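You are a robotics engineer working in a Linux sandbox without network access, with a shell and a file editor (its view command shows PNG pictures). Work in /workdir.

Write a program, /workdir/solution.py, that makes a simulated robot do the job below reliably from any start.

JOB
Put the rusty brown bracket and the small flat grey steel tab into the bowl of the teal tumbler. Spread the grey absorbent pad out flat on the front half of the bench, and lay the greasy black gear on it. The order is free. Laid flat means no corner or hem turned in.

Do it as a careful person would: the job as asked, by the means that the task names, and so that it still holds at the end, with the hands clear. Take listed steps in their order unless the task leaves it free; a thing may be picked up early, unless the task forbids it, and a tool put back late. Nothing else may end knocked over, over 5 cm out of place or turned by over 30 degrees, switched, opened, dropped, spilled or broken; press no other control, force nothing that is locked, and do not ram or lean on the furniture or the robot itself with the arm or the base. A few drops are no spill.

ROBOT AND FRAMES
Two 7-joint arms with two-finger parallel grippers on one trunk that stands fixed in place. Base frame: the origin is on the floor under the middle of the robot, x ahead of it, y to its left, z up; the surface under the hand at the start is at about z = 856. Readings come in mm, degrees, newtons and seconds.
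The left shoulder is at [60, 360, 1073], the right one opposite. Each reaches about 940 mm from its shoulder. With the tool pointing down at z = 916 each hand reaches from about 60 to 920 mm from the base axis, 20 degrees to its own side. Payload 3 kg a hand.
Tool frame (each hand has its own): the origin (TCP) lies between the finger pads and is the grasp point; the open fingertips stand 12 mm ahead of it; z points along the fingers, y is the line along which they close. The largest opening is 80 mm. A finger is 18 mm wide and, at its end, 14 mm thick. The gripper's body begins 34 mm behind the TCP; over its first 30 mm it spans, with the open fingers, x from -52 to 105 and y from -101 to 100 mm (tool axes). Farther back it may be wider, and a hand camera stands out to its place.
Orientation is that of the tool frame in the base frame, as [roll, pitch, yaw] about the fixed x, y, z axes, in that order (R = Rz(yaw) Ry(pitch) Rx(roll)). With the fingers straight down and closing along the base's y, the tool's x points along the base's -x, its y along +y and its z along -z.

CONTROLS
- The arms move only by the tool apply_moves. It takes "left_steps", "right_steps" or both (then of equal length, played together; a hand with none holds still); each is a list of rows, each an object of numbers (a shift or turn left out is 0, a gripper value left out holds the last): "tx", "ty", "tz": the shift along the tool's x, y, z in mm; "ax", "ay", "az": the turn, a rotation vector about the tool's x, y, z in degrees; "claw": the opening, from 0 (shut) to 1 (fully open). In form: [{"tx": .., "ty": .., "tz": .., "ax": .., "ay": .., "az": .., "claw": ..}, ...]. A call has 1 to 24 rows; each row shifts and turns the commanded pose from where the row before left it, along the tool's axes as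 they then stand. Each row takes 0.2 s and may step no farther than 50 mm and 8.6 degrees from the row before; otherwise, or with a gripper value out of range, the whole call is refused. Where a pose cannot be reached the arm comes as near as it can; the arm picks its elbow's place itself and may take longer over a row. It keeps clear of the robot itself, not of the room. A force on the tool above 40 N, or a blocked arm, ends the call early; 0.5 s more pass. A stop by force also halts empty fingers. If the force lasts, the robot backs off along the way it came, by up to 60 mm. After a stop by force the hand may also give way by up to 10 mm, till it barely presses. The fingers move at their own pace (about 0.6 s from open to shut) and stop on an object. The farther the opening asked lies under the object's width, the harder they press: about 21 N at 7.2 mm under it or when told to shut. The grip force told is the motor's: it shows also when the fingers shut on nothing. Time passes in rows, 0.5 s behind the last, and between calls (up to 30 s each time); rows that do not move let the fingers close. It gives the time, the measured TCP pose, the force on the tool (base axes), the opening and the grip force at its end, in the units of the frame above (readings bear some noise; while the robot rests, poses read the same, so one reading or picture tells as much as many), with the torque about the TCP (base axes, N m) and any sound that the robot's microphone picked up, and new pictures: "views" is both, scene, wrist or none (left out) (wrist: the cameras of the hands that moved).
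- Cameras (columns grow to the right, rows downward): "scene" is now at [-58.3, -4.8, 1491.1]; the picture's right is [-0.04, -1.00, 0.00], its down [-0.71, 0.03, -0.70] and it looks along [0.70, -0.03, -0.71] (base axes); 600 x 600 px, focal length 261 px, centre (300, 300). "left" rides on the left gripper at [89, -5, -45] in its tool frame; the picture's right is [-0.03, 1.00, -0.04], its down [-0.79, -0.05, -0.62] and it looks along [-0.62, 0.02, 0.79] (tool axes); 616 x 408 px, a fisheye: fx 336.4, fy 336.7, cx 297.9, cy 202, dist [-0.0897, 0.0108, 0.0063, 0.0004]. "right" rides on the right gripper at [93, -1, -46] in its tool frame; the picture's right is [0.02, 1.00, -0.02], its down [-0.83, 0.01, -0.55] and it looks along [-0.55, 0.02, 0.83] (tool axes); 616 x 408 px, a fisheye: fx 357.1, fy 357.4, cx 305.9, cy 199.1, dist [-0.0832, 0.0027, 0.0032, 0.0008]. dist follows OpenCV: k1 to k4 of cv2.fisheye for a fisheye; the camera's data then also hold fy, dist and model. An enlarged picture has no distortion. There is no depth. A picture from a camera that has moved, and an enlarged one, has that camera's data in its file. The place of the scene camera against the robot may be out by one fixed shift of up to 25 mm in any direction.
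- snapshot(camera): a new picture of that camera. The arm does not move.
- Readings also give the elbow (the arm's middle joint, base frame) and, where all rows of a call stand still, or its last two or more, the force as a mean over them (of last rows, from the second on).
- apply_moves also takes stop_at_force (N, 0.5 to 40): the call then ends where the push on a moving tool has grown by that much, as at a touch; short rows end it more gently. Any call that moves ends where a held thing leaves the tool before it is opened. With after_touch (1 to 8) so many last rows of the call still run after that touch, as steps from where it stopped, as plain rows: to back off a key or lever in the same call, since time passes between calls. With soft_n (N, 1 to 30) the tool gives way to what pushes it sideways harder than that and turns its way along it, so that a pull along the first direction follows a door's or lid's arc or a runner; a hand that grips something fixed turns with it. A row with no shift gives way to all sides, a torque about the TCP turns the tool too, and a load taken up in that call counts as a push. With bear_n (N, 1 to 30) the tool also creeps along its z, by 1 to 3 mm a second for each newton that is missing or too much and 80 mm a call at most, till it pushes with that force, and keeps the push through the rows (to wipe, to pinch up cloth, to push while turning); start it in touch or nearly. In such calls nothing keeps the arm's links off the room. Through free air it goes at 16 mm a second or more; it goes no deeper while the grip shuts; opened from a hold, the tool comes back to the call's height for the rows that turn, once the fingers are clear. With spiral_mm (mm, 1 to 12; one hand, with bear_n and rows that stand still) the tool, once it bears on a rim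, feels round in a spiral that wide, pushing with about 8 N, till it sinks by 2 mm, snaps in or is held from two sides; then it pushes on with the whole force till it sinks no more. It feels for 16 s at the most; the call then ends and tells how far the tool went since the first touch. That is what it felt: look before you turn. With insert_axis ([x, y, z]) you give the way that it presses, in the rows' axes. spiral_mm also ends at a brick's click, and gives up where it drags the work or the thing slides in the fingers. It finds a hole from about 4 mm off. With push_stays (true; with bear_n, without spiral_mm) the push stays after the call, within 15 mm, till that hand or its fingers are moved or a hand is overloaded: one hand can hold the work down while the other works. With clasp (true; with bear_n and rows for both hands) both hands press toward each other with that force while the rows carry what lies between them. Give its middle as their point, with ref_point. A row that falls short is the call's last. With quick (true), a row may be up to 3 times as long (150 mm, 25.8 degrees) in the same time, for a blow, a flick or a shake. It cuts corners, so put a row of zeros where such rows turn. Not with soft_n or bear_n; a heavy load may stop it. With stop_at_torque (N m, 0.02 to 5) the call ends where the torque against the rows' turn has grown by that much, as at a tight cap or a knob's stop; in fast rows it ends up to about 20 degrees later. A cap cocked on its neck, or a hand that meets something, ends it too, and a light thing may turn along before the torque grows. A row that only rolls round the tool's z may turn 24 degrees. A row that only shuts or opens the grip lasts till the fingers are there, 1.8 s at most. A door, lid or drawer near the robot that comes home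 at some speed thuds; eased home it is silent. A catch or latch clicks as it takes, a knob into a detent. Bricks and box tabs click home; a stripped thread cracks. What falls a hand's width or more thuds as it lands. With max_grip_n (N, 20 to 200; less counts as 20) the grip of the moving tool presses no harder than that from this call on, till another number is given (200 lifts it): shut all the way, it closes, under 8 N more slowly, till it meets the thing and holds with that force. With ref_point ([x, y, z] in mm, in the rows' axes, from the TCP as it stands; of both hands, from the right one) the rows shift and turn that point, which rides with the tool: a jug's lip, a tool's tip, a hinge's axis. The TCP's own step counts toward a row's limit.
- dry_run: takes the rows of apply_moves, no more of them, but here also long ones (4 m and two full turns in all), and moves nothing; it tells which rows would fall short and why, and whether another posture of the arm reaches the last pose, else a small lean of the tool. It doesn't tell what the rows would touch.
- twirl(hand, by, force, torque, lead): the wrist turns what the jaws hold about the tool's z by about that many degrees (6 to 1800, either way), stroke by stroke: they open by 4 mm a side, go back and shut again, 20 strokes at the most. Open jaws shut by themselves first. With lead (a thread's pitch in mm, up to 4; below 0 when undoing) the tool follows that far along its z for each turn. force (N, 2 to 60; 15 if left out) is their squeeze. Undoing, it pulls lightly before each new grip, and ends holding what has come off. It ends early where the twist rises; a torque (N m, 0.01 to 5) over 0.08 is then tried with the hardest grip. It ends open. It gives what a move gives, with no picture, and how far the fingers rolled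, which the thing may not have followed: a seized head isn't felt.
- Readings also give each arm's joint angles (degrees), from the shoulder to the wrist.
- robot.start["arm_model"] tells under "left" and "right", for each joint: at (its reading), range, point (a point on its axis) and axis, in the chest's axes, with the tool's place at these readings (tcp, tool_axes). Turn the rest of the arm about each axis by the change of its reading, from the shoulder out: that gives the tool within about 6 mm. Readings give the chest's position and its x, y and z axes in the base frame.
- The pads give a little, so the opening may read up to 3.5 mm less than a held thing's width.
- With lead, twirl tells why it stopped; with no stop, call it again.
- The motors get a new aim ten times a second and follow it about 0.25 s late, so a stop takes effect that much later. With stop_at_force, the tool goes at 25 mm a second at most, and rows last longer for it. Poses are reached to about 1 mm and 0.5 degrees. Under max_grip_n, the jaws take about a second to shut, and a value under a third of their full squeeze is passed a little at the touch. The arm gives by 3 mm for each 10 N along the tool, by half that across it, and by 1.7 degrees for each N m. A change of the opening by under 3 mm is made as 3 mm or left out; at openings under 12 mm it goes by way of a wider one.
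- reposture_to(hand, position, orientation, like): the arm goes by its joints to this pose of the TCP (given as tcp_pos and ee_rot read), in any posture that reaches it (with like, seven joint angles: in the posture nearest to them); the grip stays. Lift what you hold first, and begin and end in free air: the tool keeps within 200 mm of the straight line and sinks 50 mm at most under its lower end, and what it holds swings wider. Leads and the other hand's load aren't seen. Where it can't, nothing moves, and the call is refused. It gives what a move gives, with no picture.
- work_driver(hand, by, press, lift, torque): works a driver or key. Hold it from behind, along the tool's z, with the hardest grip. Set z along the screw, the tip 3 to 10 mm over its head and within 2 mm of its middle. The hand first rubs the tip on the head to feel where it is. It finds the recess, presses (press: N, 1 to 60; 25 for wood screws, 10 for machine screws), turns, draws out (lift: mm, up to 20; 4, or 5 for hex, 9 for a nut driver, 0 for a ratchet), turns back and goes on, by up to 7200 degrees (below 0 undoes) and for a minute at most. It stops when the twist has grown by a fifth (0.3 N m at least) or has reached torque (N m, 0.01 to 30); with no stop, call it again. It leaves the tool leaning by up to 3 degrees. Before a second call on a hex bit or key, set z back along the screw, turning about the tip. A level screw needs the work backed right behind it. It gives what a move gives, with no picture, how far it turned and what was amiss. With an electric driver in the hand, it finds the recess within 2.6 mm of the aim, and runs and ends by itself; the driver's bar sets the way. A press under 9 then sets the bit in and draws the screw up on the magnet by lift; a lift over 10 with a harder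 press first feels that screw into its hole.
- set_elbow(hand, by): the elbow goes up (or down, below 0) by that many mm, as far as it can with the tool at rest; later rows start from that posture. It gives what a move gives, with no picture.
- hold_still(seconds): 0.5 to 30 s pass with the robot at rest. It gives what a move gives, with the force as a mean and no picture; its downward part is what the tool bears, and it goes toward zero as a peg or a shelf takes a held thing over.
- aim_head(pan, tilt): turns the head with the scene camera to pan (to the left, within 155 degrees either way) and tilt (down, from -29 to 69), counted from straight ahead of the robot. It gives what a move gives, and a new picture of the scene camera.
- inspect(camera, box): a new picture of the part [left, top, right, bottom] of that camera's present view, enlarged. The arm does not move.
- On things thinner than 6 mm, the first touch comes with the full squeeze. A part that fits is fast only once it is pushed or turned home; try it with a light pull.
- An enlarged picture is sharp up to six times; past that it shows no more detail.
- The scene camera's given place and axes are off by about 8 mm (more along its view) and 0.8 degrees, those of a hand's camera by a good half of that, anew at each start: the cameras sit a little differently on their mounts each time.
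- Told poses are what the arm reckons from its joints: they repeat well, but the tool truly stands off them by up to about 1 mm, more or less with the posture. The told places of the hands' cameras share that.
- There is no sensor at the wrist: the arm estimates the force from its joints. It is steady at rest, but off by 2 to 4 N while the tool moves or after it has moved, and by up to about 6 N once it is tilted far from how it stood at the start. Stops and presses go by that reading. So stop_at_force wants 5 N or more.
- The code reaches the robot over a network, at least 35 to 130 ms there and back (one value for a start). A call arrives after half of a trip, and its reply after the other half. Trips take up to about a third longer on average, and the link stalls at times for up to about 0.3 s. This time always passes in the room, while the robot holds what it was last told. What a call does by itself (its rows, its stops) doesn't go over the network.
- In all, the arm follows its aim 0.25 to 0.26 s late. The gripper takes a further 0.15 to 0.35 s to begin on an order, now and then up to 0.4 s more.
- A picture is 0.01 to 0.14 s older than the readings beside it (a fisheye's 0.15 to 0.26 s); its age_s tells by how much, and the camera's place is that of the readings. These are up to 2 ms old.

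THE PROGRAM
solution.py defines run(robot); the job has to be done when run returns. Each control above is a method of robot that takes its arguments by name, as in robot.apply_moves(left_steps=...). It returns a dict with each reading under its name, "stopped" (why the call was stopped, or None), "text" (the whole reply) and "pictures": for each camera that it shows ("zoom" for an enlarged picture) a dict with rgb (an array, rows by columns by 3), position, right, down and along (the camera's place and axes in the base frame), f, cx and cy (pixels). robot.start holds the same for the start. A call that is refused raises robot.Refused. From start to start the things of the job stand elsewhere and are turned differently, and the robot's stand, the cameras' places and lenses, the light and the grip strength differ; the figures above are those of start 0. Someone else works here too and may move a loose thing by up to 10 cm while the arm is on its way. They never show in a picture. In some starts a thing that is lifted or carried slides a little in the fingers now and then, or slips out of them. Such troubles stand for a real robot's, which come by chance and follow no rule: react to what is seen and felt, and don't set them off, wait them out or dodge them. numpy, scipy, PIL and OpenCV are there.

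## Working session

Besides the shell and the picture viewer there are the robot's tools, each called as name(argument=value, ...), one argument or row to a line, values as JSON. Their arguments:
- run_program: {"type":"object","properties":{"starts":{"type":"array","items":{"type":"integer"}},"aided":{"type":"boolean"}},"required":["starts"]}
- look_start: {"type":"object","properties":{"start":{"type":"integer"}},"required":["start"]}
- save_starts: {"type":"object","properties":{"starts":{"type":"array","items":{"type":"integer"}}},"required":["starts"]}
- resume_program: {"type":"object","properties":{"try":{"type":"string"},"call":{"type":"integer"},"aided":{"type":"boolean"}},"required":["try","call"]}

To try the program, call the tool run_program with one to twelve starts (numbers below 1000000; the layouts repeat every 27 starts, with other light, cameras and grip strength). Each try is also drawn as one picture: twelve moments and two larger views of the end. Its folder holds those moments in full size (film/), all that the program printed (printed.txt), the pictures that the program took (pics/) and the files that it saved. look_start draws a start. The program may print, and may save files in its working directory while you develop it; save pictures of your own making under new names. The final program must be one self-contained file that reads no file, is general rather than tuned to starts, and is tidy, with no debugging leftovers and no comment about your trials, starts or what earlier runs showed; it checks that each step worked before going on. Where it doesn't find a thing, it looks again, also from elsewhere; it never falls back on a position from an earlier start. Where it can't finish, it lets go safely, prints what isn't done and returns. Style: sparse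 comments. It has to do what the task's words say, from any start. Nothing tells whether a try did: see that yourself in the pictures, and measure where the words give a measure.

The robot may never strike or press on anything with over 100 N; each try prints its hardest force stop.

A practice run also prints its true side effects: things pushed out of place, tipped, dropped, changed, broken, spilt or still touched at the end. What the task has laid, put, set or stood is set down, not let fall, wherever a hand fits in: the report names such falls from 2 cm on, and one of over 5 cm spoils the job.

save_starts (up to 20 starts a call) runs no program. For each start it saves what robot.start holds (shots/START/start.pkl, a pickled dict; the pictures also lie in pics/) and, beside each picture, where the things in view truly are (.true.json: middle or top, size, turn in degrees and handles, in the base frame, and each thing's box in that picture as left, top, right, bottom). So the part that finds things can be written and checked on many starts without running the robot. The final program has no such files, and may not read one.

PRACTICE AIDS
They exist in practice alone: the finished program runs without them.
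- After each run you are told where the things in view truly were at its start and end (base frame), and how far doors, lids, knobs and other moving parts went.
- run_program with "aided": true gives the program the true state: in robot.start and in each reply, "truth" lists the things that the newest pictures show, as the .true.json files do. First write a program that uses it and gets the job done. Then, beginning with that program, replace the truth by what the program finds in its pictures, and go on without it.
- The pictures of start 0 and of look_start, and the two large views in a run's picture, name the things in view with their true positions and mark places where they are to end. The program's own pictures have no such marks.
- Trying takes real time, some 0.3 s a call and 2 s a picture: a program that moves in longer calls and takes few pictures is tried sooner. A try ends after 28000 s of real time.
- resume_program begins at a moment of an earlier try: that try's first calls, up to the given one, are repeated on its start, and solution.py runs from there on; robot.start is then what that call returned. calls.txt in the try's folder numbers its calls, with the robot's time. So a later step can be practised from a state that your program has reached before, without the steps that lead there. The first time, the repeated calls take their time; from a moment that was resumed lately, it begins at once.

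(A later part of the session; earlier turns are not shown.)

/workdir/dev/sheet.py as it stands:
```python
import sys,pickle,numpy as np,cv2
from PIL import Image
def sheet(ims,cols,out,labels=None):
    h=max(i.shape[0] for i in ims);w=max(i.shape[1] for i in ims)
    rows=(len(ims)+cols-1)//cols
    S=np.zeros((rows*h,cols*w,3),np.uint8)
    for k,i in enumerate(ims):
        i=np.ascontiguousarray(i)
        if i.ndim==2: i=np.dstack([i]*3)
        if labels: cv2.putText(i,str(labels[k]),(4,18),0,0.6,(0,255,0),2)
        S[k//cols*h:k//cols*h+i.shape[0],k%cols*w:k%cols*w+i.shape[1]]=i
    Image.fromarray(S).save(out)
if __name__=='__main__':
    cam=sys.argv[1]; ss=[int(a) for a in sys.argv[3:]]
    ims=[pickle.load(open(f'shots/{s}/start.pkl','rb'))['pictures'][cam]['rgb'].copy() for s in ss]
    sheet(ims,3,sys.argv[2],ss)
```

View /workdir/dev/a.png

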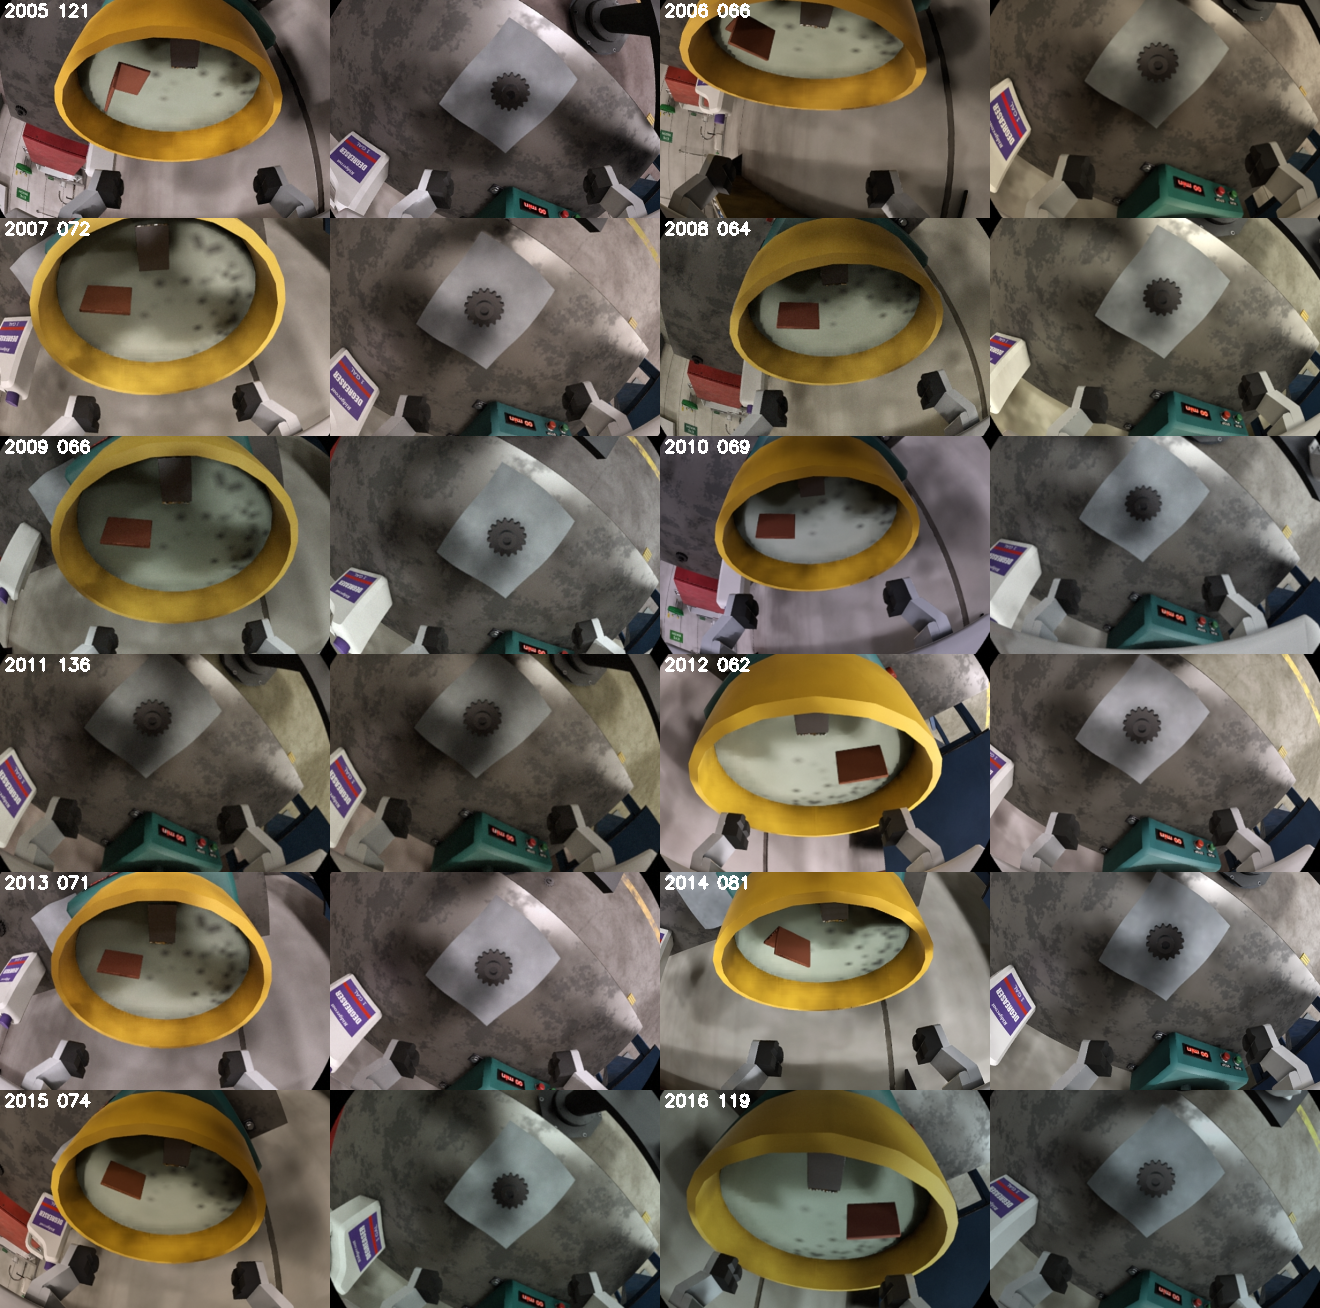

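```bash
cd /workdir; cmp solution.py dev/good_027.py && echo same; wc -l solution.py; ls; ls dev; cat dev/ver.py; cat dev/mk.py; ls -d */*027* 2>/dev/null | head -20
```

```text
same
1499 solution.py
dev
pics
runs
shots
solution.py
start0
a.png
b1.py
build.sh
c1.py
c1.txt
c2.py
c2.txt
c3.py
c4.py
cov.py
crops.py
d1.py
d2.py
data.py
deploy.sh
e1.py
ed.py
fake.py
g1.py
g2.py
good_026.py
good_027.py
harness.py
l1.py
lib.py
m1.py
mk.py
moved.py
p1.py
p2.py
rdeploy.sh
resume_tail.py
sheet.py
slips.py
sol.py
src
src_dbg
summ.py
t1.py
t2.py
t3.py
t4.py
t5.py
t6.py
t7.py
t8.py
t9.py
tr.sh
truth.py
ver.py
w1.py
x1.py
x2.py
x3.py
x4.py
x5.py
x6.py
xbase.py
"""Montage per try: the last picture that looks into the bowl, and the last picture of all."""
import sys,glob,json,cv2,numpy as np
tiles=[]
for d in sorted(glob.glob(f'/workdir/runs/{sys.argv[1]}_start*')):
    P=[p for p in sorted(glob.glob(d+'/pics/*.png')+glob.glob(d+'/pics/*.jpg')) if 'scene' not in p]
    def yel(p):
        b,g,r=cv2.split(cv2.imread(p).astype(float));return (((g-b)/(g+b+8)>0.27)&(r>g*.95)&(g>50)).mean()
    B=[p for p in P if yel(p)>0.13] or P
    ims=[cv2.resize(cv2.imread(p),(330,218),interpolation=cv2.INTER_AREA) for p in (B[-1],P[-1])]
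    t=np.hstack(ims);cv2.putText(t,d.split('start')[-1]+' '+B[-1].split('/')[-1][:3],(4,16),0,.55,(255,255,255),2);tiles.append(t)
while len(tiles)%2: tiles.append(tiles[0]*0)
cv2.imwrite('a.png',np.vstack([np.hstack(tiles[i:i+2]) for i in range(0,len(tiles),2)]))
import sys,glob,numpy as np,cv2,os
from PIL import Image
sys.path.insert(0,'/workdir/dev')
from sheet import sheet
cols=int(sys.argv[1]);w=int(sys.argv[2]);fs=sys.argv[3:]
ims=[]
for f in fs:
    i=np.array(Image.open(f).convert('RGB')); k=w/max(i.shape[:2])
    ims.append(cv2.resize(i,None,fx=k,fy=k,interpolation=cv2.INTER_AREA))
sheet(ims,cols,'/workdir/dev/a.png',[os.path.basename(f)[:-4] for f in fs])
dev/good_027.py
runs/026_start1027
runs/027_start2005
runs/027_start2006
runs/027_start2007
runs/027_start2008
runs/027_start2009
runs/027_start2010
runs/027_start2011
runs/027_start2012
runs/027_start2013
runs/027_start2014
runs/027_start2015
runs/027_start2016
```

```bash
cd /workdir; sed -n 1,520p solution.py
```

```text
"""Bracket and tab into the tumbler's bowl; pad flat on the bench's front half, gear on the pad.

Lengths are in mm and angles in degrees. The bench frame has its origin in the middle of the
top's front edge: u runs toward the wall, v to the left. A tool pose is [x, y, z, yaw, lean]:
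fingers down, leaning toward the direction yaw, with the hand camera on the opposite side.
"""
import itertools
from collections import namedtuple

import cv2
import numpy as np
from scipy import ndimage
from scipy.optimize import least_squares, minimize
from scipy.spatial.transform import Rotation

HANDS = ('left', 'right')
BENCH_DEPTH, BENCH_LENGTH, BENCH_ROUGH_Z = 600, 1100, 860
BOWL_ON_BENCH = (470, 300)
BOWL_RADIUS, BOWL_WALL = 134, 9
BOWL_FOOT, BOWL_FILL, BOWL_RIM = 168, 195, 250
JUG, JUG_LABEL = ((-22, -92, 0), (100, 92, 280)), ((0, -58, 18), (0, 58, 135))
PAD_SIZE = (216, 176)
FINGERTIP, FULL_OPENING, RELEASE = 12, 80, 12
HOVER, CARRY = 90, 65
TOUCH_FORCE = 6
MOUNT_PLAY = np.array([3, 3, 4, 0.35, 0.35, 0.35])
UP = np.array([0., 0., 1.])

# Fixed furniture, as boxes (lowest corner, highest corner) in the bench frame.
TUMBLER = {
    'body': ((348, 163, 0), (595, 437, 125)),
    'front feet': ((360, 133, 0), (392, 467, 22)),
    'back feet': ((540, 133, 0), (576, 467, 22)),
    'buttons': ((330, 318, 30), (350, 412, 70)),
}
FURNITURE = {
    **TUMBLER,
    'shelf': ((440, -800, 530), (700, 650, 850)),
    'wall': ((620, -3000, -900), (900, 3000, 2000)),
    'cabinet': ((-50, 770, -200), (700, 1800, 590)),
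    'washer': ((20, -1500, -900), (700, -620, 80)),
}
BENCH_TOP = ((0, -BENCH_LENGTH / 2, -60), (BENCH_DEPTH, BENCH_LENGTH / 2, 0))

# Radius and height of an upright cylinder that holds each loose part.
BULK = {'bracket': (32, 46), 'tab': (28, 4), 'gear': (37, 28)}


class Trouble(Exception):
    """A step did not work out."""


class DeadEnd(Trouble):
    """A step did not work out, and would not if it were tried again at once."""


def wrap(angle, period=360):
    return (angle + period / 2) % period - period / 2


def heading(angle):
    return np.array([np.cos(np.radians(angle)), np.sin(np.radians(angle)), 0.])


def bearing(vector):
    return np.degrees(np.arctan2(vector[1], vector[0]))


def turn(angle):
    c, s = np.cos(np.radians(angle)), np.sin(np.radians(angle))
    return np.array([[c, -s, 0], [s, c, 0], [0, 0, 1]])


def apart(a, b):
    return np.hypot(a[0] - b[0], a[1] - b[1])


def box_corners(low, high):
    return np.array(list(itertools.product(*zip(low, high))), float)


def peaks(image, spacing, count):
    cells = np.argwhere((image == ndimage.maximum_filter(image, spacing)) & (image > 0))
    return sorted(map(tuple, cells), key=lambda cell: -image[cell])[:count]


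def climb(score, start, strides):
    """The nearest maximum of a score, and its value."""
    simplex = start + np.vstack([np.zeros(len(start)), np.diag(strides)])
    fit = minimize(lambda x: -score(x), start, method='Nelder-Mead',
                   options={'initial_simplex': simplex, 'xatol': 0.2, 'fatol': 1})
    return fit.x, -fit.fun


class Frame:
    """A place and a turn about the vertical."""

    def __init__(self, origin, yaw=0.):
        self.origin, self.yaw, self.axes = np.array(origin, float), float(yaw), turn(yaw)

    def world(self, points):
        return self.origin + np.asarray(points, float) @ self.axes.T

    def local(self, points):
        return (np.asarray(points, float) - self.origin) @ self.axes

    def grid(self, u_range, v_range, step, height=0.):
        u, v = np.meshgrid(np.arange(*u_range, step), np.arange(*v_range, step), indexing='ij')
        return self.world(np.stack([u, v, np.full(u.shape, height)], -1))


def on_bench(bench, points, inset=0.):
    local = bench.local(points)
    return ((np.abs(local[..., 0] - BENCH_DEPTH / 2) < BENCH_DEPTH / 2 - inset)
            & (np.abs(local[..., 1]) < BENCH_LENGTH / 2 - inset))


# ---------------------------------------------------------------- pictures

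def colour_cast(rgb):
    pixels = cv2.blur(rgb, (3, 3)).reshape(-1, 3).astype(np.float32)
    low, high = pixels.min(1), pixels.max(1)
    greys = pixels[(low > 30) & (high < 235) & (low > 0.6 * high)]
    return np.median(greys / greys.mean(1, keepdims=True), 0)


class View:
    """A white-balanced picture with its camera."""

    def __init__(self, picture, cast, camera=None):
        self.camera = camera
        self.rgb = picture['rgb'].astype(np.float32) / cast
        self.centre = np.array([picture['cx'], picture['cy']]) - 0.5
        self.focal = np.array([picture['f'], picture.get('fy', picture['f'])])
        self.dist = picture['dist'] if picture.get('model') == 'fisheye' else None
        axes = Rotation.from_matrix(np.column_stack([picture[k] for k in ('right', 'down', 'along')]))
        self.told = np.array(picture['position'], float), axes.as_matrix()
        self.position, self.axes = self.told
        self.clear = np.ones(self.rgb.shape[:2], bool)
        if self.dist is not None:
            rows, columns = np.indices(self.clear.shape)
            self.clear = np.hypot(columns - self.centre[0], rows - self.centre[1]) < 325
        red, green, blue = cv2.split(cv2.GaussianBlur(self.rgb, (0, 0), 0.8))
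        self.grey = (red + green + blue) / 3
        self.redness = (red - green) / (red + green + 8)
        self.yellowness = (green - blue) / (green + blue + 8)

    def correct(self, error):
        """Applies a mounting error: a shift and a turn in the camera's own axes."""
        position, axes = self.told
        self.position = position + axes @ error[:3]
        self.axes = axes @ Rotation.from_rotvec(error[3:], degrees=True).as_matrix()

    def _bend(self, angle):
        return np.polyval([*self.dist[::-1], 1], np.minimum(angle, 1.4) ** 2)

    def project(self, points):
        local = (np.asarray(points, float) - self.position) @ self.axes
        if self.dist is None:
            scale = 1 / np.maximum(local[..., 2], 1e-3)
        else:
            radius = np.hypot(local[..., 0], local[..., 1]) + 1e-9
            angle = np.arctan2(radius, local[..., 2])
            scale = angle * self._bend(angle) / radius
        return self.centre + self.focal * local[..., :2] * scale[..., None]

    def rays(self, pixels):
        flat = (np.asarray(pixels, float) - self.centre) / self.focal
        radius = np.linalg.norm(flat, axis=-1, keepdims=True) + 1e-9
        angle = np.arctan(radius)
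        if self.dist is not None:
            for _ in range(8):
                angle = radius / self._bend(angle)
        return np.concatenate([flat / radius * np.sin(angle), np.cos(angle)], -1) @ self.axes.T

    def on_level(self, pixels, z):
        rays = self.rays(pixels)
        return self.position + rays * (z - self.position[2]) / np.minimum(rays[..., 2:], -1e-3)

    def sample(self, image, grid, clear=None):
        """The image at a grid of points, and where that grid is in clear view."""
        pixels = self.project(grid).astype(np.float32)
        values = cv2.remap(image.astype(np.float32), pixels, None, cv2.INTER_LINEAR,
                           borderMode=cv2.BORDER_REPLICATE)
        clear = self.clear if clear is None else clear
        return values, cv2.remap(clear.astype(np.uint8), pixels, None, cv2.INTER_NEAREST) > 0

    def hits(self, origin, axes, boxes):
        """The pixels that look at any of these boxes, given in a frame of their own."""
        height, width = self.clear.shape
        rays = self.rays(np.stack(np.meshgrid(np.arange(1.5, width, 4), np.arange(1.5, height, 4)), -1))
        rays, eye = rays @ axes + 1e-9, (self.position - origin) @ axes
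        hit = np.zeros(rays.shape[:2], bool)
        for box in boxes:
            spans = (np.array(box) - eye)[:, None, None] / rays
            hit |= np.maximum(spans.min(0).max(2), 0) < spans.max(0).min(2)
        return cv2.resize(hit.astype(np.uint8), (width, height)) > 0

    def hide_gripper(self, tcp, axes, opening):
        half = opening / 2
        finger = np.array([((-14, half - 10, -12), (14, half + 24, 19)),
                           ((-15, half - 4, -40), (15, half + 44, -4))])
        palm = (-25, -110, -45), (25, 110, -27)
        self.clear &= ~self.hits(tcp, axes, [*finger, *finger * [1, -1, 1], palm])

    def yellow(self):
        sure = (self.yellowness > 0.27) & (self.redness > 0) & (self.redness < 0.45 * self.yellowness)
        strength = cv2.blur(self.rgb[..., 1] - self.rgb[..., 2], (3, 3))
        return ndimage.maximum_filter(sure, 5) & (strength > ndimage.maximum_filter(strength, 7) / 2)

    def teal(self):
        return (self.redness < -0.14) & (np.abs(self.yellowness + 0.01) < 0.08)

    def rusty(self):
        rusty = (self.redness > 0.14) & (self.yellowness > -0.03) & (self.yellowness < 1.5 * self.redness)
        return cv2.medianBlur(rusty.astype(np.uint8), 3) > 0

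    def purple(self):
        purple = (self.yellowness < -0.14) & (self.redness > 0.02) & (self.grey > 25)
        return ndimage.binary_closing(purple, np.ones((15, 15)))


def blobs(mask, least):
    """The pixels (column, row) of each connected patch, the largest first."""
    _, labels, stats, _ = cv2.connectedComponentsWithStats(mask.astype(np.uint8))
    areas = stats[1:, cv2.CC_STAT_AREA]
    return [np.argwhere(labels == i + 1)[:, ::-1] for i in np.argsort(-areas) if areas[i] >= least]


def silhouette_match(sights, spot, extent):
    """A function that tells how well some convex bodies cover the marked pixels round the spot."""
    windows = []
    for view, marked, clear in sights:
        pixels = view.project(spot + box_corners((-1, -1, 0), (1, 1, 1)) * extent)
        low, high = np.clip([pixels.min(0), pixels.max(0)], 0, clear.shape[::-1]).astype(int)
        window = np.s_[low[1]:high[1], low[0]:high[0]]
        if clear[window].any():
            windows.append((view, low, (marked & clear)[window], clear[window]))

    def match(bodies):
        shared = either = 0
        for view, low, marked, clear in windows:
            drawn = np.zeros(marked.shape, np.uint8)
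            for corners in np.rint((view.project(bodies) - low) * 16).astype(np.int32):
                cv2.fillConvexPoly(drawn, cv2.convexHull(corners), 1, shift=4)
            shared += np.count_nonzero(drawn & marked)
            either += np.count_nonzero(drawn & clear | marked)
        return shared / max(either, 400)

    return match


# ---------------------------------------------------------------- the workplace

def bowl_pixels(view, bench_z):
    """The yellow patch that sits on a teal body, or None."""
    teal = view.teal()
    best, best_share = None, 0.15
    for pixels in blobs(view.yellow(), 400):
        middle = view.on_level((pixels.min(0) + pixels.max(0)) / 2, bench_z + BOWL_FILL)
        under = Frame(middle).grid((-150, 150), (-150, 150), 10, 50 - BOWL_FILL)
        values, seen = view.sample(teal, under)
        if (values * seen).mean() > best_share:
            best, best_share = pixels, (values * seen).mean()
    return best


def find_bowl(views, bench_z):
    """The bowl's axis at bench level: the rays along its outline graze a cylinder."""
    heights = np.arange(BOWL_FOOT, BOWL_RIM, 3) + bench_z
    crossings, guesses = [], []
    for view in views:
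        pixels = bowl_pixels(view, bench_z)
        if pixels is None:
            continue
        hull = cv2.convexHull(pixels.astype(np.int32))[:, 0]
        free = cv2.erode(view.clear.astype(np.uint8), np.ones((7, 7), np.uint8), borderValue=0)
        hull = hull[free[hull[:, 1], hull[:, 0]] > 0]
        crossings.append(np.stack([view.on_level(hull, z)[:, :2] for z in heights], 1))
        guesses.append(view.on_level((pixels.min(0) + pixels.max(0)) / 2, heights.mean())[:2])
    if sum(map(len, crossings)) < 12:
        return None
    crossings = np.concatenate(crossings)

    def misses(centre):
        return np.linalg.norm(crossings - centre, axis=2).min(1) - BOWL_RADIUS

    centre = np.median(guesses, 0)
    for tolerance in (20, 3):
        centre = least_squares(misses, centre, loss='cauchy', f_scale=tolerance).x
    return np.array([*centre, bench_z]) if np.median(np.abs(misses(centre))) < 30 else None


def edge_score(views, bench, reach, step):
    """How well the top's outline fits, for each shift of the bench along u and along v."""
    shifts = np.arange(-reach, reach + step, step)
    across = np.arange(-reach - step, reach + 2 * step, step)
    scores = np.zeros((2, len(shifts)))
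    edges = [(0, u, np.arange(-BENCH_LENGTH / 2, BENCH_LENGTH / 2, 4)) for u in (0, BENCH_DEPTH)]
    edges += [(1, v, np.arange(0, BENCH_DEPTH, 4)) for v in (-BENCH_LENGTH / 2, BENCH_LENGTH / 2)]
    for view, (axis, place, along) in itertools.product(views, edges):
        points = np.zeros((len(across), len(along), 3))
        points[..., axis], points[..., 1 - axis] = place + across[:, None], along
        values, seen = view.sample(view.rgb, bench.world(points))
        values = np.log(values + 10)
        change = np.clip(values[2:] - values[:-2], -0.25, 0.25) * (seen[2:] & seen[:-2])[..., None]
        pieces = np.median(change.reshape(len(shifts), -1, 25, 3), 2)
        scores[axis] += np.linalg.norm(pieces, axis=2).sum(1)
    return shifts, cv2.GaussianBlur(scores, (5, 1), 0.8)


def fit_bench(views, guesses, reach, step):
    best, best_score = None, -1
    for guess in guesses:
        shifts, scores = edge_score(views, guess, reach, step)
        if scores.max(1).sum() > best_score:
            best_score = scores.max(1).sum()
            best = Frame(guess.world([*shifts[scores.argmax(1)], 0]), guess.yaw)
    return best


def find_bench(views, bowl, yaws, reach, step):
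    """Searches for the top's edges round the tumbler, which is bolted to it."""
    guesses = [Frame(bowl - turn(yaw) @ [*BOWL_ON_BENCH, 0], yaw) for yaw in yaws]
    return fit_bench(views, guesses, reach, step)


def matched_stains(first, second, bench, search):
    """Pixels at which two views show the same stains of the bench top."""
    step, half = 1.5, 16
    grid = bench.grid((0, BENCH_DEPTH), (-BENCH_LENGTH / 2, BENCH_LENGTH / 2), step)
    textures, usable = [], True
    for view, margin in ((first, half), (second, half + search)):
        values, seen = view.sample(np.log(view.grey + 10), grid)
        textures.append(np.clip(values - cv2.GaussianBlur(values, (0, 0), 4), -0.08, 0.08))
        seen &= np.linalg.norm(grid - view.position, axis=2) < 680
        usable &= cv2.erode(seen.astype(np.uint8), np.ones((2 * margin + 1,) * 2), borderValue=0) > 0
    here, there = [], []
    for row, column in np.argwhere(usable[::20, ::20]) * 20:
        patch, window = (texture[row - m:row + m + 1, column - m:column + m + 1]
                         for texture, m in zip(textures, (half, half + search)))
        likeness = cv2.matchTemplate(window, patch, cv2.TM_CCOEFF_NORMED)
        _, best, _, place = cv2.minMaxLoc(cv2.resize(likeness, None, fx=5, fy=5, interpolation=cv2.INTER_CUBIC))
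        if best > 0.65:
            here.append(grid[row, column])
            there.append(here[-1] + bench.axes[:, :2] @ ((np.array(place[::-1]) - 2) / 5 - search) * step)
    return first.project(np.reshape(here, (-1, 3))), second.project(np.reshape(there, (-1, 3)))


def calibrate(views, bench, search):
    """The hand cameras' mounting errors and the bench's height that make all views agree on its top."""
    pairs = [(a, b, *matched_stains(a, b, bench, search)) for a, b in itertools.combinations(views, 2)]
    if sum(len(pair[2]) for pair in pairs) < 30:
        raise Trouble('the views of the bench cannot be matched')

    def unpack(x):
        return dict(zip(HANDS, x[:12].reshape(2, 6) * MOUNT_PLAY)), BENCH_ROUGH_Z + 8 * x[12]

    def misses(x):
        errors, z = unpack(x)
        for view in views:
            view.correct(errors[view.camera])
        gaps = [(a.on_level(here, z) - b.on_level(there, z))[:, :2].ravel() for a, b, here, there in pairs]
        gaps = np.concatenate(gaps)
        return np.r_[np.sign(gaps) * np.sqrt(np.log1p(gaps ** 2)), x]

    fit = least_squares(misses, np.zeros(13))
    misses(fit.x)
    return unpack(fit.x)


def find_jug(views, bench):
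    """The frame at the foot of the jug's purple label, with x pointing into the jug; or None."""
    sights = [(view, view.purple(), view.clear) for view in views]
    patches = [(len(pixels), view.on_level(pixels.mean(0), bench.origin[2] + 75) - 75 * UP)
               for view, purple, clear in sights for pixels in blobs(purple & clear, 300)]
    for _, spot in sorted(patches, key=lambda patch: -patch[0]):
        if on_bench(bench, spot):
            match = silhouette_match(sights, spot, 150)
            place, score = climb(lambda x: match(Frame([*x[:2], spot[2]], x[2]).world([box_corners(*JUG_LABEL)])),
                                 (*spot[:2], bench.yaw), (20, 20, 20))
            if score > 0.6:
                return Frame([*place[:2], spot[2]], place[2])
    return None


# ---------------------------------------------------------------- finding the things

class Part(Frame):
    """A thing as seen: the middle of its footprint, its turn, its size and the face it lies on."""

    def __init__(self, origin, yaw=0., size=(0, 0), face='flat'):
        super().__init__(origin, yaw)
        self.size, self.face = np.array(size, float), face

    def corners(self):
        return self.world(box_corners((*-self.size / 2, 0), (*self.size / 2, 0))[::2])


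def rectangle(length, width):
    along = np.linspace(-0.47, 0.47, 32)
    sides = [length / 2 + 1j * width * along, 1j * width / 2 - length * along]
    return np.array([*sides, *np.negative(sides)])


def wheel(radius, tooth=0, teeth=0):
    angles = np.linspace(0, 2 * np.pi, 8 * radius, endpoint=False).reshape(4, -1)
    return (radius + tooth / 2 * np.cos(teeth * angles)) * np.exp(1j * angles)


# A thing's level rims by their heights, each as four runs of points (complex numbers); the turns
# to try, the grid's step, how far a rim may stray, and the least score that counts as a find.
Outline = namedtuple('Outline', 'rims turns step slack least')
OUTLINES = {
    'tab': Outline([(3, rectangle(50, 30))], range(0, 180, 6), 1.2, 0.6, 0.43),
    'gear': Outline([(0, wheel(33, 6, 16)), (12, wheel(33, 6, 16)), (28, wheel(16)), (28, wheel(8))],
                    np.arange(0, 22, 3.75), 1, 0.6, 0.16),
    'pad': Outline([(4, rectangle(*PAD_SIZE))], range(0, 180, 4), 3, 4, 0.27),
}


class Edges:
    """The edges that some views show on one level, as doubled angles and regardless of contrast."""

    def __init__(self, views, room, grid, slack):
        self.frame, self.step = Frame(grid[0, 0], room.bench.yaw), apart(grid[0, 0], grid[0, 1])
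        total, weights = np.zeros(grid.shape[:2], np.complex64), 1e-6
        for view in views:
            clear = room.unobstructed(view) & ~ndimage.maximum_filter(view.rusty(), 3)
            values, seen = view.sample(np.log(view.grey + 10), grid, clear)
            down, right = np.gradient(cv2.GaussianBlur(values, (0, 0), 0.7))
            edges = (down + 1j * right) ** 2
            edges /= np.abs(edges) / 2 + cv2.GaussianBlur(np.abs(edges), (0, 0), 3) + 0.008 ** 2
            sight = view.position - grid
            weight = (300 * sight[..., 2] / (sight ** 2).sum(2)) ** 2 * ndimage.minimum_filter(seen, 5)
            total += weight * edges
            weights = weights + weight
        self.field, self.seen = ndimage.gaussian_filter(total / weights, slack / self.step), weights > 1e-3

    def _turned(self, rim, yaw):
        rim = rim * np.exp(1j * np.radians(yaw - self.frame.yaw)) / self.step
        tangents = np.gradient(rim, axis=1)
        return np.array([rim.real, rim.imag]), -(tangents / np.abs(tangents)) ** 2

    def scan(self, rim, yaw):
        """The rim's total support with its middle at each cell."""
        cells, normals = self._turned(rim, yaw)
        radius = int(np.abs(cells).max()) + 1
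        kernel = np.zeros((2 * radius + 1,) * 2, complex)
        np.add.at(kernel, tuple(np.rint(cells).astype(int) + radius), normals)
        return sum(cv2.filter2D(np.float32(part(self.field)), -1, part(kernel), borderType=cv2.BORDER_CONSTANT)
                   for part in (np.real, np.imag))

    def support(self, rim, x, y, yaw):
        """For each point of the rim, how much of an edge runs along it and whether it is in view."""
        cells, normals = self._turned(rim, yaw)
        cells += self.frame.local([x, y, 0])[:2, None, None] / self.step
        return np.array([(ndimage.map_coordinates(self.field, cells, order=1) * normals.conj()).real,
                         ndimage.map_coordinates(self.seen, cells, order=0)])


def find_outline(name, views, room, spot, reach, expected=None):
    """The best fit of a thing's rims. All four sides must show, or three where it was expected."""
    rims, turns, step, slack, least = OUTLINES[name]
    radius = np.abs(rims[0][1]).max()
    grid = room.grid_round(spot, reach + radius + 15, step)
    levels = {height: Edges(views, room, grid + height * UP, slack) for height in dict(rims)}

    def score(place):
        support, seen = np.concatenate([levels[height].support(rim, *place) for height, rim in rims], 2)
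        sides = np.sort(support.mean(1) / np.maximum(seen.mean(1), 0.5))[bool(expected):]
        return (sides.mean() + sides[0]) / 2

    scans = np.dstack([sum(levels[height].scan(rim, yaw) for height, rim in rims) for yaw in turns])
    within = (np.linalg.norm((grid - spot)[..., :2], axis=2) < reach + 5) & on_bench(room.bench, grid)
    fits = [climb(score, (*grid[cell][:2], turns[scans[cell].argmax()]), (step, step, 2))
            for cell in peaks(scans.max(2) * within, int(radius / step), 5)]
    place, best = max(fits, key=lambda fit: fit[1], default=(None, 0))
    if best < least:
        return None
    part = measure_pad(*levels.values(), place) if name == 'pad' else Part([*place[:2], 0], place[2])
    part.origin[2] = room.z
    return part


def measure_pad(edges, place):
    """The pad with its size. It lies flat if it has its full size and no corner is missing."""
    fit = climb(lambda x: edges.support(rectangle(*x[3:]), *x[:3])[0].mean(),
                (*place, *PAD_SIZE), (3, 3, 1, -6, -6))[0]
    support, seen = edges.support(rectangle(*fit[3:]), *fit[:3])
    corners = np.roll(support + 1 - seen, 3)[:, :6].mean(1)
    flat = corners.min() > 0.1 and np.all(fit[3:] / PAD_SIZE > 0.95)
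    return Part([*place[:2], 0], place[2], PAD_SIZE, 'flat' if flat else 'creased')


def hem_shows(view, room, hem):
    """Whether an edge runs through this frame's origin, along its y."""
    edges = Edges([view], room, room.grid_round(hem.origin, 120, 3) + 6 * UP, 4)
    line = 1j * np.linspace(-70, 70, 32)[None]
    return any(edges.support(line, *hem.world([off, 0, 0])[:2], hem.yaw)[0].mean() > 0.3 for off in (-9, -3, 3))


def bracket_plates():
    """The corners of the bracket's two plates, for each face that it can rest on."""
    plates = np.array([box_corners((-25, -20, 0), (25, 20, 4)), box_corners((-25, -20, 0), (25, -16, 40))])
    faces = {'leg': plates, 'end': plates[..., ::-1],
             'edges': plates @ Rotation.from_euler('x', -135, degrees=True).as_matrix().T}
    return {face: corners - (corners.min((0, 1)) + np.ptp(corners, (0, 1)) * [0.5, 0.5, 0])
            for face, corners in faces.items()}


def find_bracket(views, room, spot, reach, expected):
    faces = bracket_plates()
    grid = room.grid_round(spot, reach + 20, 3) + 18 * UP
    sights = [(view, view.rusty(), room.unobstructed(view)) for view in views]
    samples = [view.sample(rusty, grid, clear) for view, rusty, clear in sights]
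    rust = sum(values * seen for values, seen in samples) / (sum(seen for _, seen in samples) + 0.3)
    rust = cv2.GaussianBlur(rust * on_bench(room.bench, grid), (0, 0), 5)
    spots = [grid[cell] - 18 * UP for cell in peaks(rust, 30, 4) if rust[cell] > 0.06]
    fits = []
```

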